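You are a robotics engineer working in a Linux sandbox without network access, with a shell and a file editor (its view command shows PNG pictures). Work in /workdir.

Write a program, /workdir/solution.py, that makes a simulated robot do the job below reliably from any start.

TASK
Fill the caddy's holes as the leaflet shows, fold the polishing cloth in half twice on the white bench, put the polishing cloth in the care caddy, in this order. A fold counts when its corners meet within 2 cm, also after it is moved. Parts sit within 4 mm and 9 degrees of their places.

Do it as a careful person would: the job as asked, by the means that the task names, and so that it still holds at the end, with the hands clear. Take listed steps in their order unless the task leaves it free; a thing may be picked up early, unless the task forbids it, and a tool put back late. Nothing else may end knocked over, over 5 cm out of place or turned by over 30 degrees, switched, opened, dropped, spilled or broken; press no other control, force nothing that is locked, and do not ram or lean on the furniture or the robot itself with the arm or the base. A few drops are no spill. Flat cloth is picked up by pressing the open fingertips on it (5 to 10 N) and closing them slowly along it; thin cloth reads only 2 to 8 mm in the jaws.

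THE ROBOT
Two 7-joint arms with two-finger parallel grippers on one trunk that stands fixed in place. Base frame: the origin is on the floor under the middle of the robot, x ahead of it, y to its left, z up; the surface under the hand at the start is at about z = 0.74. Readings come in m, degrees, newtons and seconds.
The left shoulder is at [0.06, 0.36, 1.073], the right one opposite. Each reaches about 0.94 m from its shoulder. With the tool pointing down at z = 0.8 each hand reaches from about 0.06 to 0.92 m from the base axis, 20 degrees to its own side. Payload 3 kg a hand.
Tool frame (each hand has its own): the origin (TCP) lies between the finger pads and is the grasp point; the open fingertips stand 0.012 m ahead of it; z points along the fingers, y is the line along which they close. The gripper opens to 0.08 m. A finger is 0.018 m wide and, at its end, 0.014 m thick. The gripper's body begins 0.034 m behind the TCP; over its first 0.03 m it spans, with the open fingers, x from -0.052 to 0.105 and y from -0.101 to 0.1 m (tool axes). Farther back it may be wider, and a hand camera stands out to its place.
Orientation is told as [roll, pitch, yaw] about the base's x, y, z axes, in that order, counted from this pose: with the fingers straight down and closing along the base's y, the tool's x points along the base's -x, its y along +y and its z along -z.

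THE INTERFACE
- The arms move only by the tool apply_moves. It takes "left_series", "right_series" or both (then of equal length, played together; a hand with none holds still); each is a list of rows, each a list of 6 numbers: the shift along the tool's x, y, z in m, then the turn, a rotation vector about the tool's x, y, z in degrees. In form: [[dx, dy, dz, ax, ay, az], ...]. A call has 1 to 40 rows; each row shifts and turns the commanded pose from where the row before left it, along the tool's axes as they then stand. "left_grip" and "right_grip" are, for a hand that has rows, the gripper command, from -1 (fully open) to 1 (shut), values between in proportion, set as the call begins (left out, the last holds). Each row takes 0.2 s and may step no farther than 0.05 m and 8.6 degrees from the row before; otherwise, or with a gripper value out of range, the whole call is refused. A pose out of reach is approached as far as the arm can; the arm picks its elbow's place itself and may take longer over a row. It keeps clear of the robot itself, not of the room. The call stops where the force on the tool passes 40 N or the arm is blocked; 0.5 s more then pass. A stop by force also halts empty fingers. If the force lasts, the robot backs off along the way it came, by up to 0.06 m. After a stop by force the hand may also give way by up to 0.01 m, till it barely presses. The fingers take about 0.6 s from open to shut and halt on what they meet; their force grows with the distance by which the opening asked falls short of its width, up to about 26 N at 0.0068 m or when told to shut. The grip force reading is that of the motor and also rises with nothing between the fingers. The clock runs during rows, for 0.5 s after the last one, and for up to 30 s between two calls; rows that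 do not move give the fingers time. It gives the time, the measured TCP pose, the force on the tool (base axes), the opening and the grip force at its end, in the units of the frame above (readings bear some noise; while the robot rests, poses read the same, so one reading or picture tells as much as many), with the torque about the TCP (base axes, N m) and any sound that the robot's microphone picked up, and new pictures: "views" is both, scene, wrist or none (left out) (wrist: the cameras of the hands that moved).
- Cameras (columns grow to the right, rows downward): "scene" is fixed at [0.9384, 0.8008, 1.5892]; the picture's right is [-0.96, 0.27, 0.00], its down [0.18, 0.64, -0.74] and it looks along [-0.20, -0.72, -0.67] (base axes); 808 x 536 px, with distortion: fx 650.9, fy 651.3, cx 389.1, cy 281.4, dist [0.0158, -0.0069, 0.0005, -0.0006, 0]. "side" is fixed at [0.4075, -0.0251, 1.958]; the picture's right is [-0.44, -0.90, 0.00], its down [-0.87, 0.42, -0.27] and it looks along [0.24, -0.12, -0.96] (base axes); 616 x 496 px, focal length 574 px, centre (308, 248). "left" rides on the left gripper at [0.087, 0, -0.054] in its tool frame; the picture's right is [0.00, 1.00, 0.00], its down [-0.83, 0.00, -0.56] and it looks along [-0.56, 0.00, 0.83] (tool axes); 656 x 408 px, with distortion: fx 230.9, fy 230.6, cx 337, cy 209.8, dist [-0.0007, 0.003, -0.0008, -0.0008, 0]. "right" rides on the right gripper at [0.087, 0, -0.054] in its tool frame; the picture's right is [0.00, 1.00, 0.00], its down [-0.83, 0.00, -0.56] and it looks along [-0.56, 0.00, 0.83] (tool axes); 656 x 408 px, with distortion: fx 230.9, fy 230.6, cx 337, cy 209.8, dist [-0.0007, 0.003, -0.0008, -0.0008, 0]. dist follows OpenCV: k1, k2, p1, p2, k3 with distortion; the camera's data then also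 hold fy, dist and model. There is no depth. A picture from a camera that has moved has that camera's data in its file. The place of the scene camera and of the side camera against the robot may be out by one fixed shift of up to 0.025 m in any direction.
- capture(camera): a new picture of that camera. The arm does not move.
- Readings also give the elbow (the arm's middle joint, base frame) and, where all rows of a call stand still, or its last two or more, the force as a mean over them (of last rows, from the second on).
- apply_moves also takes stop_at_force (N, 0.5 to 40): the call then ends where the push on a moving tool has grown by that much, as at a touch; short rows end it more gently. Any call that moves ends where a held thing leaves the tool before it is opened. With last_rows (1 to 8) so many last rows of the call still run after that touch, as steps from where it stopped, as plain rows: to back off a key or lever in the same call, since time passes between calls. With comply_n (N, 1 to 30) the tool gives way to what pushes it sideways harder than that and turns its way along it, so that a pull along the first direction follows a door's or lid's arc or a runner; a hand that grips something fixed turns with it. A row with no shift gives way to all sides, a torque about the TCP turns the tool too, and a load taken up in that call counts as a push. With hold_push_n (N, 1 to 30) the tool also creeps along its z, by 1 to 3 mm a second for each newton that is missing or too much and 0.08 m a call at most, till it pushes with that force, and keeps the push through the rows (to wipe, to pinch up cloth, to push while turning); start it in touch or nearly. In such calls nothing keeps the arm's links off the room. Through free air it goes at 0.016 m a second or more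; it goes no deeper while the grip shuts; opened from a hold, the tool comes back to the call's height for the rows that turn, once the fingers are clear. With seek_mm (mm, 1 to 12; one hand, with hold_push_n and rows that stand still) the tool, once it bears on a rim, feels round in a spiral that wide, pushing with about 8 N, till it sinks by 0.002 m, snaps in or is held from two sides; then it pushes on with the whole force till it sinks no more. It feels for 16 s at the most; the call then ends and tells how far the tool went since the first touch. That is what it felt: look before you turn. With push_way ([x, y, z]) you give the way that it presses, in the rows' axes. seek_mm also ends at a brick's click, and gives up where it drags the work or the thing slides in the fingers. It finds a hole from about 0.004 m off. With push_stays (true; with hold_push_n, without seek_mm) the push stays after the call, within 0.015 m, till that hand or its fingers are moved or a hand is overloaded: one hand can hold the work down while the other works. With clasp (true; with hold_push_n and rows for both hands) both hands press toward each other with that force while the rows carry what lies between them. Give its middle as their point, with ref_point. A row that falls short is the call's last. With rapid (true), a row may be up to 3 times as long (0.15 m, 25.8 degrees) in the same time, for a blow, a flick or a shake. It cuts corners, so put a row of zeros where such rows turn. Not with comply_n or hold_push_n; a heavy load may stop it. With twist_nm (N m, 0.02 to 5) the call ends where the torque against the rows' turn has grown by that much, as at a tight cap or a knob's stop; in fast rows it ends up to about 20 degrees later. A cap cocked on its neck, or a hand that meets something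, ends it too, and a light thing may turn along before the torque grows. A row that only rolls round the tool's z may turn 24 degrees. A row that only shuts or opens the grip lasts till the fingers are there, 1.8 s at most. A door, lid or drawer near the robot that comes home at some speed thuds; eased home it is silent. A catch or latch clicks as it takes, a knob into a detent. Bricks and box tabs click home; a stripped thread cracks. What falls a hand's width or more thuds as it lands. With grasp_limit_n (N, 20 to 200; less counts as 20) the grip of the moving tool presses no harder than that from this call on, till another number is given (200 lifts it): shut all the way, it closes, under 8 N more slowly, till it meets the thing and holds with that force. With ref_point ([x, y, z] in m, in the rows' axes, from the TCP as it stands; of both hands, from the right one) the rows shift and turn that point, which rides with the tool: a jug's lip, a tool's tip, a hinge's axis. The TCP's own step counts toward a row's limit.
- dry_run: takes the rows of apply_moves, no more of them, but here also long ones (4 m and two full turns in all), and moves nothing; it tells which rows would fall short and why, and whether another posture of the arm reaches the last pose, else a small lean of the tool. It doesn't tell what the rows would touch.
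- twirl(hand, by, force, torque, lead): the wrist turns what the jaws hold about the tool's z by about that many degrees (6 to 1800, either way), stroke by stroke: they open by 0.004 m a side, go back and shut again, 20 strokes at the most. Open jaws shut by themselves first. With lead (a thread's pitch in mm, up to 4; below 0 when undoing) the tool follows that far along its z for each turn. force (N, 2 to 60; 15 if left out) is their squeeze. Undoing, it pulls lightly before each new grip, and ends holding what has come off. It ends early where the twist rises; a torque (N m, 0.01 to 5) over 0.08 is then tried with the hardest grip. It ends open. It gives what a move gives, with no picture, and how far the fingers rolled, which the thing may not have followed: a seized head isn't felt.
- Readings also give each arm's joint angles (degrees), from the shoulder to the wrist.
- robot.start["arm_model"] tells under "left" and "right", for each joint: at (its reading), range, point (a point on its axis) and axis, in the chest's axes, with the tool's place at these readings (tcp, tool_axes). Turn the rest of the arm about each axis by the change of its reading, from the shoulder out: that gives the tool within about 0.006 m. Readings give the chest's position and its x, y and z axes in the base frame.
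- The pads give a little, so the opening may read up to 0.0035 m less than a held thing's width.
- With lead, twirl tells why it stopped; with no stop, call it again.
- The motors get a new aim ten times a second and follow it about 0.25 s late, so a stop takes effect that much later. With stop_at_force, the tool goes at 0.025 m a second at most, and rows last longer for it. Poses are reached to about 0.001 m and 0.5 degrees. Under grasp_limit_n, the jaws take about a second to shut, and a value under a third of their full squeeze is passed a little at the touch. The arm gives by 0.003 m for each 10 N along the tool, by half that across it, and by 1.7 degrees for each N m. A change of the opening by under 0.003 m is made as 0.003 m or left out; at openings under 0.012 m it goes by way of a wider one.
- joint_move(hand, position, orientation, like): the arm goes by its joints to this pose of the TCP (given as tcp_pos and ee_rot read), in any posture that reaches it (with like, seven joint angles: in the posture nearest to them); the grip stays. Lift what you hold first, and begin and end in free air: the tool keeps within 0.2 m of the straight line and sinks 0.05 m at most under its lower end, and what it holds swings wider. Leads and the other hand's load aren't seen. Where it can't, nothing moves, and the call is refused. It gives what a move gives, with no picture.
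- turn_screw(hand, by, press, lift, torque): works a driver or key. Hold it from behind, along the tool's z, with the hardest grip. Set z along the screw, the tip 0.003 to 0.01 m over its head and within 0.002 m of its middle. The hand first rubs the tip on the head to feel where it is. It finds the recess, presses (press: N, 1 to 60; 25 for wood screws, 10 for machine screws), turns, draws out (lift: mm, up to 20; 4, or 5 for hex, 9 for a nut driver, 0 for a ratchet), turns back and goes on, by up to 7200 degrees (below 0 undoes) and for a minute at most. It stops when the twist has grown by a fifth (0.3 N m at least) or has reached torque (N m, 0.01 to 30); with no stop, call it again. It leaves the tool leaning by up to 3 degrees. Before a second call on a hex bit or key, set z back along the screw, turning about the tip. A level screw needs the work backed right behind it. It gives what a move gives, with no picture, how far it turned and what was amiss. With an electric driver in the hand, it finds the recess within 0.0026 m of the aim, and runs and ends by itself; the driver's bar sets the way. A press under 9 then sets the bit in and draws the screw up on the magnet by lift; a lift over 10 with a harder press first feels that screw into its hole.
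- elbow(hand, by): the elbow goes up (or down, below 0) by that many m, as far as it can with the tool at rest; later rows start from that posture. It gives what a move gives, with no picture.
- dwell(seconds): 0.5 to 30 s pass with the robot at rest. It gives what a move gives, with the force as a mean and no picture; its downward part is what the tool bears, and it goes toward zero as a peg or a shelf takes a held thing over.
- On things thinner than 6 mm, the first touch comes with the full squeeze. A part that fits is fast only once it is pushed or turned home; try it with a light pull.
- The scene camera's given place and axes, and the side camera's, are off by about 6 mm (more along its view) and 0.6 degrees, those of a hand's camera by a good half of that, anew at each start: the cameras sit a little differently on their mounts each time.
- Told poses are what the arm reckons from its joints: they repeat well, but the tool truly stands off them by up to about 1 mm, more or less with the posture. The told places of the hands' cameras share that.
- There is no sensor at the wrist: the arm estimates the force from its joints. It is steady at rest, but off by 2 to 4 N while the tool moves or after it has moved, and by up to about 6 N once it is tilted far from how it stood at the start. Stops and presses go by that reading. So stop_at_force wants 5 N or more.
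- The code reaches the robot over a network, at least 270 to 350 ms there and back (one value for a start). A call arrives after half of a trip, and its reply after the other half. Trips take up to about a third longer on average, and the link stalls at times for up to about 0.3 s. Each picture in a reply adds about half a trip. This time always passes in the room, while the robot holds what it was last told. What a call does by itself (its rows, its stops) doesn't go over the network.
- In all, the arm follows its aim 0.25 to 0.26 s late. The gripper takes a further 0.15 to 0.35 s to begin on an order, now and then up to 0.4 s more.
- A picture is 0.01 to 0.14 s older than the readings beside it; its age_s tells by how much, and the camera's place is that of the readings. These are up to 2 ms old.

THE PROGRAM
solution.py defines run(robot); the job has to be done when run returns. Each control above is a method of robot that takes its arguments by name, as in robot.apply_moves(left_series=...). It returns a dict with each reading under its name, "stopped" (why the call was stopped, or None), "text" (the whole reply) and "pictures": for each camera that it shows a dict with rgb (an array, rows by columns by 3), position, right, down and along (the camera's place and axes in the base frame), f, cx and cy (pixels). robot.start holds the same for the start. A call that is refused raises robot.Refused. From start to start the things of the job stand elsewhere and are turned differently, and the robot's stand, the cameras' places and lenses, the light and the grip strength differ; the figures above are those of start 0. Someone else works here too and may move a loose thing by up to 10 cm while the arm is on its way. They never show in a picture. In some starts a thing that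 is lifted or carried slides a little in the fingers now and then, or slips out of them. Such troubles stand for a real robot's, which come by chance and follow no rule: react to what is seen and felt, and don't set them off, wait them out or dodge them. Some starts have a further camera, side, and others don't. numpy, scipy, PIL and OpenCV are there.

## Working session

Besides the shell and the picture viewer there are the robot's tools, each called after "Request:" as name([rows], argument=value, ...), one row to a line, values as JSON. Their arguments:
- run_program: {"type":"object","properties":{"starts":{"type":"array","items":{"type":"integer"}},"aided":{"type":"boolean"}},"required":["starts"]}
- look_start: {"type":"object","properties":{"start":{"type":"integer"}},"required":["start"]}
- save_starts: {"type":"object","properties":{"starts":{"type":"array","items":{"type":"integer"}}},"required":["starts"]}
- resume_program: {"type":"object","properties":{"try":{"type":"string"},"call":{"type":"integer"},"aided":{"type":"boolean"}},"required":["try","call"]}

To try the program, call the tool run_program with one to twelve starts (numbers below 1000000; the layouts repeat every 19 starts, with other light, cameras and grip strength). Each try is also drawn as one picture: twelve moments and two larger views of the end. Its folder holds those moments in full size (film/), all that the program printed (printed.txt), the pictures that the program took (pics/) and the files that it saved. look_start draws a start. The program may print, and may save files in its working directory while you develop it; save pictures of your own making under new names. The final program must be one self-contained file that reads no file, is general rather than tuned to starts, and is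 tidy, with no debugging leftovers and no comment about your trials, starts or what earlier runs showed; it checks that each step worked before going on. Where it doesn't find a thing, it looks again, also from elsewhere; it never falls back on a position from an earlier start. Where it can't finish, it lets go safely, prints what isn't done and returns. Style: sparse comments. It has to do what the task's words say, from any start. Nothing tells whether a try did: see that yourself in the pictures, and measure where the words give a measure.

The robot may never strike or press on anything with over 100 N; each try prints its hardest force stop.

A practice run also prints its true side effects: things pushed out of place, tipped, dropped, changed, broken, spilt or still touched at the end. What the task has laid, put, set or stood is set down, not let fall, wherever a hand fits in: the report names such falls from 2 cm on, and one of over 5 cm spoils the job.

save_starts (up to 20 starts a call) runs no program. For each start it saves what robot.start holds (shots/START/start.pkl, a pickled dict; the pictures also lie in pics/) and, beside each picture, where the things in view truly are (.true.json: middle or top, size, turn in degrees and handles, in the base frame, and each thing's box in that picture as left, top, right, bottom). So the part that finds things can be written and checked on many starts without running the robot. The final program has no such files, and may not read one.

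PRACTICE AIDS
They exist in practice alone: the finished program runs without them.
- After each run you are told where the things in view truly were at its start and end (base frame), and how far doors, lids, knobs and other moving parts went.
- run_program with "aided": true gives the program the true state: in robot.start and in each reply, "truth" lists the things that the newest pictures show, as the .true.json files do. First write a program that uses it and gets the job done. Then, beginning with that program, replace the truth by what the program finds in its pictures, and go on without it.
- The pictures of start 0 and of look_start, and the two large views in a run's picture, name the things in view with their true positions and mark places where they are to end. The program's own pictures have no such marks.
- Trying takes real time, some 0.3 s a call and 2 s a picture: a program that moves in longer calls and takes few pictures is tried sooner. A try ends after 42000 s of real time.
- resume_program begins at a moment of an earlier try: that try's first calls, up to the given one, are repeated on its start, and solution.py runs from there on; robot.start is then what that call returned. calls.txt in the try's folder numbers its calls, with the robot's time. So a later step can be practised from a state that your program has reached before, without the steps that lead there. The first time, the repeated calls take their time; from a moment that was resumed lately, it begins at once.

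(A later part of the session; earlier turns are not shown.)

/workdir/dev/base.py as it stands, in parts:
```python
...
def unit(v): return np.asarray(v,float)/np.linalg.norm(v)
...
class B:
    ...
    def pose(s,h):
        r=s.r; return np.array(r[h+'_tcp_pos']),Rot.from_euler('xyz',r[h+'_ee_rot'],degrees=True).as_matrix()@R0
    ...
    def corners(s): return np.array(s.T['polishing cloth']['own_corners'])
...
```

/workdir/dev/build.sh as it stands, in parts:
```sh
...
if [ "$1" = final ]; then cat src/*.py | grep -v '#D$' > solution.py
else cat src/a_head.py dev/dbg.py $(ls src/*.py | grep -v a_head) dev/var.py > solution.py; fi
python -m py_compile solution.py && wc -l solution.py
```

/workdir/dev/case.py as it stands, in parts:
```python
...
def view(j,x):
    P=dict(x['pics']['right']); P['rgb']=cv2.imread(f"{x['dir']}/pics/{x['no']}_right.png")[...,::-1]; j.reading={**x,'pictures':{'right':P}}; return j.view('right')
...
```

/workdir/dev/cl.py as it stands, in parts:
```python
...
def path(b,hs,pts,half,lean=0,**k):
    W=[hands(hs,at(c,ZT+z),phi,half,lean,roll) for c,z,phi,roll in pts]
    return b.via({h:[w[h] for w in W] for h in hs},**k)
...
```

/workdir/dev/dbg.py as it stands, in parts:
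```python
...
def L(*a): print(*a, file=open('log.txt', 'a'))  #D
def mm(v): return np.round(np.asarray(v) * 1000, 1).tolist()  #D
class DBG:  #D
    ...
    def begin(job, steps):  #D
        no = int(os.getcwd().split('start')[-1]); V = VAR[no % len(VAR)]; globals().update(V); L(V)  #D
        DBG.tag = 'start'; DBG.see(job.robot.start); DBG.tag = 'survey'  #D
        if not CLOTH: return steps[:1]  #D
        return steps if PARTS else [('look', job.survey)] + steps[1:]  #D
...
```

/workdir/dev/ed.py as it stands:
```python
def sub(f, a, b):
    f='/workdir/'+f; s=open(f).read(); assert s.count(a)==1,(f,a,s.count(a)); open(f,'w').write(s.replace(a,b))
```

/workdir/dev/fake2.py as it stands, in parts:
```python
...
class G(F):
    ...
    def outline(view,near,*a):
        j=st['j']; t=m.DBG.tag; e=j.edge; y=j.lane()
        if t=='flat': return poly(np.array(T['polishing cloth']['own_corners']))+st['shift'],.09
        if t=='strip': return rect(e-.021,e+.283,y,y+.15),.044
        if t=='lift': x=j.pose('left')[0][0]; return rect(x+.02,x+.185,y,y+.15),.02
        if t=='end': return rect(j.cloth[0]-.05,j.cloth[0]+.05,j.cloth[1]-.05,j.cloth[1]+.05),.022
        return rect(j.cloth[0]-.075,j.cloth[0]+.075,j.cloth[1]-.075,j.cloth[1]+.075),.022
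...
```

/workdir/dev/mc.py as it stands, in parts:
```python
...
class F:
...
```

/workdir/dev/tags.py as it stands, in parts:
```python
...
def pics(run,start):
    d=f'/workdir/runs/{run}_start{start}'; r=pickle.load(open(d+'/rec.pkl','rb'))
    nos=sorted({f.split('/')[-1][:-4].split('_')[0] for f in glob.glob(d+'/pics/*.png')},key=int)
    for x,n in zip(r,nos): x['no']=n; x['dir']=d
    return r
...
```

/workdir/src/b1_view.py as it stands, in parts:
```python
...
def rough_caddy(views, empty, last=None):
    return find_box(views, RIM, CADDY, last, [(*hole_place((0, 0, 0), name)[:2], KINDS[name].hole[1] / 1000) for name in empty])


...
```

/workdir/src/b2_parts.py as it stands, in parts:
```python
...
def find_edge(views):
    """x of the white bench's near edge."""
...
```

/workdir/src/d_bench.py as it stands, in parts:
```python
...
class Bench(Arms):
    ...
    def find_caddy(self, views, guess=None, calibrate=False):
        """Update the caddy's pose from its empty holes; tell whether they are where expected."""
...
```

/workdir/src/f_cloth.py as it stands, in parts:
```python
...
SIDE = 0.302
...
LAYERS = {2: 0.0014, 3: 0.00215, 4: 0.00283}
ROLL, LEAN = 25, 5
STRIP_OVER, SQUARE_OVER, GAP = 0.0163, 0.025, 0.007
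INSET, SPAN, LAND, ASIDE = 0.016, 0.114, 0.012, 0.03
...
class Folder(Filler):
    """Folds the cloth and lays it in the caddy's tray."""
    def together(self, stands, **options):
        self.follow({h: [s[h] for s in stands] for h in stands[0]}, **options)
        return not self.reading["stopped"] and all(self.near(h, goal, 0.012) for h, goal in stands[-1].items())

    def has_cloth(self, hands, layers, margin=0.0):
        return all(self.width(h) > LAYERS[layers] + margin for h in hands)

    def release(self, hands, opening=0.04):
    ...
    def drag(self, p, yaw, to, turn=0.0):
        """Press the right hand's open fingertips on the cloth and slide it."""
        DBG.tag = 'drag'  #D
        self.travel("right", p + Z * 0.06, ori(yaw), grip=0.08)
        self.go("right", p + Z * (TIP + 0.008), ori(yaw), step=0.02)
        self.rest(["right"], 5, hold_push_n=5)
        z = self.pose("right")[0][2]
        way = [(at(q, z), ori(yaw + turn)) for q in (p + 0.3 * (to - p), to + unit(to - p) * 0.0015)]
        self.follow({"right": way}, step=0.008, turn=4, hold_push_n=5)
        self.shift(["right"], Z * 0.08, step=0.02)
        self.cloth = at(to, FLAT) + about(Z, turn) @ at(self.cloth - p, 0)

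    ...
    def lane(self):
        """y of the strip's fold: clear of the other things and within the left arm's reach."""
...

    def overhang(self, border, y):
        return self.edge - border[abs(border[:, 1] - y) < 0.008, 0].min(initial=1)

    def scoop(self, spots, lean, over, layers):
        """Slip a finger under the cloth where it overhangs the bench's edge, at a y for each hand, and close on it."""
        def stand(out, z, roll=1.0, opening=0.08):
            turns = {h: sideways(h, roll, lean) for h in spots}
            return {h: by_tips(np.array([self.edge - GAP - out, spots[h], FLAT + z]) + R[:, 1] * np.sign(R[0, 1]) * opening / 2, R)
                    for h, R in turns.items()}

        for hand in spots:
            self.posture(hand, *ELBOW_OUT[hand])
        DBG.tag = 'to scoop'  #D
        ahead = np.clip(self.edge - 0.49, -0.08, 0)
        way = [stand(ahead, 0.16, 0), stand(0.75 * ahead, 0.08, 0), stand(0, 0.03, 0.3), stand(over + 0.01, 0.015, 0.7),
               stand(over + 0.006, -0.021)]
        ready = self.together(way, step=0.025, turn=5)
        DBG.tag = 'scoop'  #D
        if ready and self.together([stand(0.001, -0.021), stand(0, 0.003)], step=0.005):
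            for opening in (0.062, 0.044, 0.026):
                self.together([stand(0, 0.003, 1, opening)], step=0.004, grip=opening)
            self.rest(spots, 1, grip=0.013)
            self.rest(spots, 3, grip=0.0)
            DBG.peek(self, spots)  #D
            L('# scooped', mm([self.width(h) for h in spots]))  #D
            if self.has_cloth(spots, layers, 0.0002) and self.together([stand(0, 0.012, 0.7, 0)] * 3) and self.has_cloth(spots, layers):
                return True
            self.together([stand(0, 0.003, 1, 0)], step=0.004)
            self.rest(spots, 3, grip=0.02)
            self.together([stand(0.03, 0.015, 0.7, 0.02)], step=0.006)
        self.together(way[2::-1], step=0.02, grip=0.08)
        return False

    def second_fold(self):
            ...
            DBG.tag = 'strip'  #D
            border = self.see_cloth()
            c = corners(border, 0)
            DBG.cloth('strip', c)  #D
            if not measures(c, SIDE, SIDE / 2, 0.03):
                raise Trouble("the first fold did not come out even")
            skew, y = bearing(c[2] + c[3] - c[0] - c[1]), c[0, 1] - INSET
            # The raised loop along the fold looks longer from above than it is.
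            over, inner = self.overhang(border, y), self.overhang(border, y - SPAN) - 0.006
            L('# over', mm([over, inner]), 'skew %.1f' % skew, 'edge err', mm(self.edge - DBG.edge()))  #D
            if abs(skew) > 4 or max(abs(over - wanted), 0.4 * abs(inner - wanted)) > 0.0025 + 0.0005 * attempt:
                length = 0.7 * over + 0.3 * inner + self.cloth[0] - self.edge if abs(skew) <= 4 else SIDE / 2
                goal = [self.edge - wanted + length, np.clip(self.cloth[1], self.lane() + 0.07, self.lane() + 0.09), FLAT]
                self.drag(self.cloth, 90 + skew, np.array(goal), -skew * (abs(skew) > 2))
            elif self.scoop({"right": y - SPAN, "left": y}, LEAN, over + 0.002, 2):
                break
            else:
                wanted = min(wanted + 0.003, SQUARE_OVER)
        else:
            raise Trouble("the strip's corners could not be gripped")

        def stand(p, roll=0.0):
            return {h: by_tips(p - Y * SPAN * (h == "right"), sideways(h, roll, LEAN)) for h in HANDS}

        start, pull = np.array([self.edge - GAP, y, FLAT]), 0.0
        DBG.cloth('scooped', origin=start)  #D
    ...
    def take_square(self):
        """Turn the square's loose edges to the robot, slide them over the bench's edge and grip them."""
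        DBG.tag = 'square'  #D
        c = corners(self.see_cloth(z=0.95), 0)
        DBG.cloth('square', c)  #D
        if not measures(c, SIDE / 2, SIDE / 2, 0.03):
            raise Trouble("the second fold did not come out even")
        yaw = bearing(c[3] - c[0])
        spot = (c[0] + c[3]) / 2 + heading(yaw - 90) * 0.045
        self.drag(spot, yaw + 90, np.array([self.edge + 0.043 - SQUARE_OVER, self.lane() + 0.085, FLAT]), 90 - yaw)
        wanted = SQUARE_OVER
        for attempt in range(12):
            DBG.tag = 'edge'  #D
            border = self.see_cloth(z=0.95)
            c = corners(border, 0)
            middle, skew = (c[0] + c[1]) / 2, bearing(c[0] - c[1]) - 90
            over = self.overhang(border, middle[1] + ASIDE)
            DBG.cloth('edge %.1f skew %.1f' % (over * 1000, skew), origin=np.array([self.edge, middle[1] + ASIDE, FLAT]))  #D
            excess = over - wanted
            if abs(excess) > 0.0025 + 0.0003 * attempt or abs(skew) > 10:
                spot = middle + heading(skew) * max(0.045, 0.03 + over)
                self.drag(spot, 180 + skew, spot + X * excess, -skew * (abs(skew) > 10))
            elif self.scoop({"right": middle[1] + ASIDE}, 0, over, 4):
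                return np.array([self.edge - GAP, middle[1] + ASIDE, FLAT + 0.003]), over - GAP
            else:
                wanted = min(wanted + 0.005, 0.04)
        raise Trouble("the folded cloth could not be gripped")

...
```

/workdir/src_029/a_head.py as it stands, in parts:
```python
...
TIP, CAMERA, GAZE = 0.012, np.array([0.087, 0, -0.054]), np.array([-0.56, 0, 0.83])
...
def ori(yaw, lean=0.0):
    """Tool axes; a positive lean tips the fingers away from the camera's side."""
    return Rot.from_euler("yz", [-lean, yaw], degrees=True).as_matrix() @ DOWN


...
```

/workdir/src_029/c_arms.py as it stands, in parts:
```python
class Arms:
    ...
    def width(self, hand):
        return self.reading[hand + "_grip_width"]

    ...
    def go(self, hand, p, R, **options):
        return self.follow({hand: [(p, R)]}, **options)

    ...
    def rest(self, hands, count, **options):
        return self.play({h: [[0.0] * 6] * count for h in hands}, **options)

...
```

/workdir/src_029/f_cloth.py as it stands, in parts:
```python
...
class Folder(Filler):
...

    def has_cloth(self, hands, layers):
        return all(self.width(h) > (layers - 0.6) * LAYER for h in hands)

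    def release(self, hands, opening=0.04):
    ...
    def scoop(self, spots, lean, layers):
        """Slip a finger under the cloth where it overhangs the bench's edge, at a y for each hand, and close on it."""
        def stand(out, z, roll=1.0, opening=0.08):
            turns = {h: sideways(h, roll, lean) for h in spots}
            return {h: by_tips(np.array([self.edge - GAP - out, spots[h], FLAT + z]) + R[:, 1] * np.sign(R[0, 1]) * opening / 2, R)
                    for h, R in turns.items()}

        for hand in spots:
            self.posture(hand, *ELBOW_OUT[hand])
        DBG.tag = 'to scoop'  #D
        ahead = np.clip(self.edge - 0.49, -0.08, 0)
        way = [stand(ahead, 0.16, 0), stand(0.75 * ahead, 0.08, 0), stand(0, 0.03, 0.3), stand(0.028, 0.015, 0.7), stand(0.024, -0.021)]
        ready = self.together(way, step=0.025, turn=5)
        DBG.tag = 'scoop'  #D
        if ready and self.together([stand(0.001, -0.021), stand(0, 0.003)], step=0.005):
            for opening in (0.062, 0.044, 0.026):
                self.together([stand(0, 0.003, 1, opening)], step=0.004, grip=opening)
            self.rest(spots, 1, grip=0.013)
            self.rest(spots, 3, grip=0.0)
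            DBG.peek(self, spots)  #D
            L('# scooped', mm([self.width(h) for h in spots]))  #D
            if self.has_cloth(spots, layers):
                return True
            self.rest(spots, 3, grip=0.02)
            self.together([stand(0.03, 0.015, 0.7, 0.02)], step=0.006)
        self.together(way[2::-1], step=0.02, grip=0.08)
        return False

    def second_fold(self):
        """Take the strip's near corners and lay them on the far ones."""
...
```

```bash
cd /workdir; cat > dev/far2.py <<'E'
import sys,glob; sys.path.insert(0,'/workdir/dev')
from case import *
m.L=lambda *a:None
for run in sys.argv[1:]:
  for d in sorted(glob.glob(f'/workdir/runs/{run}_start*')):
    s=d.split('start')[-1]; r=pics(run,s); j=m.Folder(F(int(s))); V=[view(j,x) for x in r[:6]]; j.find_caddy(V,m.rough_caddy(V,m.KINDS),True); e=m.find_edge(V); et=r[0]['truth']['white benchT']['top'][0]-.35; out=[]
    for x in r:
        if x['tag'] in('square','edge','strip') and 'right' in x['pics']:
            v=view(j,x); T=x['truth']['polishing cloth']; C=np.array(T['own_corners']); b,a=m.outline(v,np.array(T['centre']))
            if a<.005: continue
            c=m.corners(b,0)
            if x['tag']=='strip':
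                y=c[0,1]-m.INSET; o=[]
                for yy in (y,y-m.SPAN):
                    q=b[abs(b[:,1]-yy)<.008,0]; o.append('%.0f/%.0f'%((e-q.min())*1000,(m.SIDE-q.max()+e)*1000))
                out.append('S '+' '.join(o)+' t%.0f'%((et-C[1,0])*1000)); continue
            if x['tag']=='square':
                u=m.unit(c[3]-c[0]); n=np.cross(m.Z,u); q=(b-(c[0]+c[3])/2); band=abs(q@u-.0)<.02; size=np.ptp(q[band]@n)
                band=abs(q@u-.03)<.008; s2=np.ptp(q[band]@n); band=abs(q@u+.03)<.008; s3=np.ptp(q[band]@n); out.append('size %.0f %.0f %.0f'%(size*1000,s2*1000,s3*1000)); continue
            y=(c[0,1]+c[1,1])/2; band=abs(b[:,1]-y-.0)<.02; b2=abs(b[:,1]-y-.03)<.008
            out.append('%.0f/%.0f/%.0f t%.0f,%.0f'%((e-b[b2,0].min())*1000,(size-b[band,0].max()+e)*1000,(.15-b[b2,0].max()+e)*1000,np.hypot(et-C[0,0],C[0,2]-.741)*1000,np.hypot(et-C[3,0],C[3,2]-.741)*1000))
    print(s,' | '.join(out[:6]))
E
python dev/far2.py 030 031
```

```text
1330 S 20/14 25/20 t14 | size 158 161 154 | 25/22/14 t22,5 | 20/17/9 t16,1 | 21/17/9 t16,1 | 21/19/11 t15,0
1331 S 19/17 28/23 t14 | size 150 153 152 | 20/16/18 t23,9
1333 S 18/16 27/21 t15 | size 153 154 150 | 21/21/18 t24,9
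1335 S 19/16 26/20 t14 | size 151 152 151 | 20/19/18 t24,11
1336 S 18/14 24/19 t14 | size 150 152 151 | 18/15/16 t23,9
1338 S 16/13 24/18 t11 | size 148 151 150 | 19/15/18 t24,15
1340 S 18/13 24/18 t11 | size 150 152 152 | 22/21/22 t27,16
1342 S 18/15 25/19 t13 | size 159 149 159 | size 159 149 158
1343 S 17/14 24/18 t12 | size 149 149 151 | 17/16/17 t22,13 | 19/19/20 t24,15
1345 S 16/15 25/19 t11 | size 149 150 150 | 20/17/19 t22,9
1346 S 16/14 20/17 t12 | size 149 149 151 | 20/17/20 t26,19
1348 S 18/13 20/17 t12 | size 148 149 151 | 17/14/17 t23,13 | 20/19/22 t28,18
1520 S 18/13 26/20 t11 | size 151 153 152 | 21/22/21 t27,14 | 24/26/25 t30,18 | 22/34/34 t35,24 | 17/46/45 t44,33
1522 S 19/13 26/19 t11 | size 149 151 151 | 22/20/21 t25,17 | 23/23/24 t27,19
1523 S 20/17 26/23 t13 | S 16/12 22/19 t9 | size 148 149 151 | 22/23/26 t26,19 | 24/27/30 t30,23
1524 S 16/14 25/20 t11 | size 148 149 150 | 21/21/23 t23,14 | 23/24/25 t24,15
1527 S 14/10 21/14 t7 | size 150 151 149 | 21/21/22 t26,18 | 23/26/27 t30,22
1529 S 20/14 26/22 t13 | S 17/11 23/19 t10 | size 149 150 150 | 22/19/22 t25,18 | 24/24/27 t30,22
1531 S 17/14 24/19 t12 | size 149 150 151 | 22/21/23 t27,17 | 23/25/26 t28,19 | 22/33/33 t31,23 | 18/41/41 t37,31
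1532 S 21/16 27/23 t14 | S 21/16 28/23 t14 | S 20/16 27/23 t14 | S 21/17 27/24 t14 | size 150 153 152 | 18/17/17 t17,0
1534 S 19/15 26/20 t12 | size 150 152 150 | 22/22/22 t25,14 | 25/26/27 t30,19
1535 S 18/13 23/18 t10 | size 151 153 151 | 22/21/20 t24,9 | 22/24/23 t26,13
1536 S 14/13 19/15 t11 | S 15/15 19/16 t13 | size 149 150 152 | 22/20/23 t29,19 | 23/23/26 t31,21
1537 S 16/15 25/19 t12 | size 149 151 151 | 22/23/24 t27,18 | 24/26/26 t29,22
```

```bash
cd /workdir; cp -r src src_031; PYTHONPATH=dev python - <<'E'
from ed import sub
f='src/f_cloth.py'
sub(f,"STRIP_OVER, SQUARE_OVER, GAP = 0.0163, 0.025, 0.007","STRIP_OVER, SQUARE_OVER, GAP = 0.0163, 0.0228, 0.007")
sub(f,'''    def has_cloth(self, hands, layers, margin=0.0):
        return all(self.width(h) > LAYERS[layers] + margin for h in hands)
''','''    def has_cloth(self, hands, layers):
        return all(self.width(h) > LAYERS[layers] for h in hands)
''')
sub(f,'''        self.go("right", p + Z * (TIP + 0.008), ori(yaw), step=0.02)
        self.rest(["right"], 5, hold_push_n=5)
        z = self.pose("right")[0][2]
''','''        self.go("right", p + Z * (TIP + 0.006), ori(yaw), step=0.02)
        for _ in range(3):
            self.rest(["right"], 5, hold_push_n=6.5)
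            z = self.pose("right")[0][2]
            if z < p[2] + TIP + 0.0025:
                break
''')
sub(f,"step=0.008, turn=4, hold_push_n=5)","step=0.008, turn=4, hold_push_n=6.5)")
sub(f,'''    def overhang(self, border, y):
        return self.edge - border[abs(border[:, 1] - y) < 0.008, 0].min(initial=1)
''','''    def overhang(self, border, y, length):
        """How far cloth of that length overhangs the bench at this y, judged by its near and by its far end."""
        x = border[abs(border[:, 1] - y) < 0.008, 0] - self.edge
        return -x.min(initial=1), length - x.max(initial=0)
''')
sub(f,'''            if self.has_cloth(spots, layers, 0.0002) and self.together([stand(0, 0.012, 0.7, 0)] * 3) and self.has_cloth(spots, layers):
                return True
            self.together([stand(0, 0.003, 1, 0)], step=0.004)
            self.rest(spots, 3, grip=0.02)
            self.together([stand(0.03, 0.015, 0.7, 0.02)], step=0.006)
''','''            if self.has_cloth(spots, layers):
                if self.together([stand(0, 0.012, 0.7, 0.013)] * 3) and self.has_cloth(spots, layers):
                    return True
                L('# lifted short', mm([self.width(h) for h in spots]))  #D
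                self.together([stand(0, 0.005, 1, 0.026)], step=0.004)
            self.rest(spots, 3, grip=0.026)
            self.together([stand(0.015, 0.012, 0.8, 0.026), stand(0.025, 0.04, 0.5, 0.026)], step=0.006)
''')
sub(f,'''            over, inner = self.overhang(border, y), self.overhang(border, y - SPAN) - 0.006
''','''            over, inner = max(self.overhang(border, y, SIDE)), max(self.overhang(border, y - SPAN, SIDE)) - 0.006
''')
sub(f,"wanted = min(wanted + 0.003, SQUARE_OVER)","wanted = min(wanted + 0.002, STRIP_OVER + 0.005)")
sub(f,"np.array([self.edge + 0.043 - SQUARE_OVER, self.lane()","np.array([self.edge + 0.0405 - SQUARE_OVER, self.lane()")
sub(f,'''            over = self.overhang(border, middle[1] + ASIDE)
''','''            # The flap droops, so only the far end tells how long it is.
            over = self.overhang(border, middle[1] + ASIDE, 0.15)[1]
''')
sub(f,"wanted = min(wanted + 0.005, 0.04)","wanted = min(max(wanted, over) + 0.003, SQUARE_OVER + 0.007)")
E
sed -n '/def scoop/,/return False/p' src/f_cloth.py; python dev/tags.py v/e031.png 4 400 031 end:right 1532 1523 1535 1524
```

```text
    def scoop(self, spots, lean, over, layers):
        """Slip a finger under the cloth where it overhangs the bench's edge, at a y for each hand, and close on it."""
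        def stand(out, z, roll=1.0, opening=0.08):
            turns = {h: sideways(h, roll, lean) for h in spots}
            return {h: by_tips(np.array([self.edge - GAP - out, spots[h], FLAT + z]) + R[:, 1] * np.sign(R[0, 1]) * opening / 2, R)
                    for h, R in turns.items()}

        for hand in spots:
            self.posture(hand, *ELBOW_OUT[hand])
        DBG.tag = 'to scoop'  #D
        ahead = np.clip(self.edge - 0.49, -0.08, 0)
        way = [stand(ahead, 0.16, 0), stand(0.75 * ahead, 0.08, 0), stand(0, 0.03, 0.3), stand(over + 0.01, 0.015, 0.7),
               stand(over + 0.006, -0.021)]
        ready = self.together(way, step=0.025, turn=5)
        DBG.tag = 'scoop'  #D
        if ready and self.together([stand(0.001, -0.021), stand(0, 0.003)], step=0.005):
            for opening in (0.062, 0.044, 0.026):
                self.together([stand(0, 0.003, 1, opening)], step=0.004, grip=opening)
            self.rest(spots, 1, grip=0.013)
            self.rest(spots, 3, grip=0.0)
            DBG.peek(self, spots)  #D
            L('# scooped', mm([self.width(h) for h in spots]))  #D
            if self.has_cloth(spots, layers):
                if self.together([stand(0, 0.012, 0.7, 0.013)] * 3) and self.has_cloth(spots, layers):
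                    return True
                L('# lifted short', mm([self.width(h) for h in spots]))  #D
                self.together([stand(0, 0.005, 1, 0.026)], step=0.004)
            self.rest(spots, 3, grip=0.026)
            self.together([stand(0.015, 0.012, 0.8, 0.026), stand(0.025, 0.04, 0.5, 0.026)], step=0.006)
        self.together(way[2::-1], step=0.02, grip=0.08)
        return False
```

View /workdir/v/e031.png

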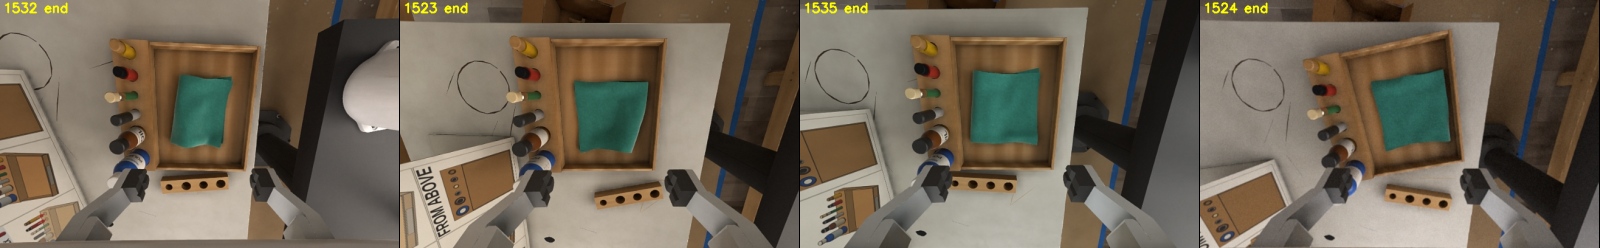

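```bash
cd /workdir; PYTHONPATH=dev python - <<'E'
from ed import sub
f='src/f_cloth.py'
sub(f,'''            self.rest(spots, 3, grip=0.026)
            self.together([stand(0.015, 0.012, 0.8, 0.026), stand(0.025, 0.04, 0.5, 0.026)], step=0.006)
''','''            self.rest(spots, 3, grip=0.08)
            self.together(way[3:4], step=0.01)
''')
sub(f,'''                if self.together([stand(0, 0.012, 0.7, 0.013)] * 3) and self.has_cloth(spots, layers):
                    return True
''','''                if self.together([stand(0, 0.012, 0.7, 0.013)] * 3) and self.has_cloth(spots, layers):
                    if FAIL.pop(layers, 0) == 0:  #D
                     return True  #D
                    if 0:  #D
                     pass  #D
''')
E
grep -n -B2 -A8 'FAIL' src/f_cloth.py
```

```text
171-            if self.has_cloth(spots, layers):
172-                if self.together([stand(0, 0.012, 0.7, 0.013)] * 3) and self.has_cloth(spots, layers):
173:                    if FAIL.pop(layers, 0) == 0:  #D
174-                     return True  #D
175-                    if 0:  #D
176-                     pass  #D
177-                L('# lifted short', mm([self.width(h) for h in spots]))  #D
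178-                self.together([stand(0, 0.005, 1, 0.026)], step=0.004)
179-            self.rest(spots, 3, grip=0.08)
180-            self.together(way[3:4], step=0.01)
181-        self.together(way[2::-1], step=0.02, grip=0.08)
```

```bash
cd /workdir; PYTHONPATH=dev python - <<'E'
from ed import sub
f='src/f_cloth.py'
sub(f,'''                    if FAIL.pop(layers, 0) == 0:  #D
                     return True  #D
                    if 0:  #D
                     pass  #D
''','''                    return True
''')
sub('dev/dbg.py','''        DBG.tag = 'start'; DBG.see''','''        real, left = job.has_cloth, dict(FAIL)  #D
        def has_cloth(hands, layers):  #D
            if DBG.tag == 'scoop' and layers in left:  #D
                left[layers] -= 1  #D
                if left[layers] == 0: L('# note retry exercised', layers); return False  #D
            return real(hands, layers)  #D
        job.has_cloth = has_cloth  #D
        DBG.tag = 'start'; DBG.see''')
E
cat > dev/var.py <<'E'


PARTS, CLOTH, DROP, FAIL = True, True, {}, {}
VAR = [{}, {'FAIL': {4: 2}}, {}, {'FAIL': {2: 2}}]
E
dev/build.sh; python dev/fake2.py 0 12 16 2>&1 | tail -12; python -c "
print([(s,s%19,s%4) for s in (1900,1901,1902,1903,1905,1906,1908,1910,1912,1913,1915,1918)])"
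```

```text
1566 solution.py
0 lane -0.001 {} {} (np.float64(0.873), 'fore', 'left', 'scoop') (144, 'left', 'ready') ## clock 255.7999999999965
12 lane -0.050 {} {} (np.float64(0.889), 'fore', 'left', 'scoop') (157, 'right', 'end') ## clock 257.19999999999635
16 lane 0.104 {} {'hoist': (0.015, 'fore', 'w6'), 'lay': (0.02, 'fore', 'w6')} (np.float64(0.86), 'fore', 'left', 'scoop') (146, 'left', 'lift') ## clock 276.19999999999584
[(1900, 0, 0), (1901, 1, 1), (1902, 2, 2), (1903, 3, 3), (1905, 5, 1), (1906, 6, 2), (1908, 8, 0), (1910, 10, 2), (1912, 12, 0), (1913, 13, 1), (1915, 15, 3), (1918, 18, 2)]
```

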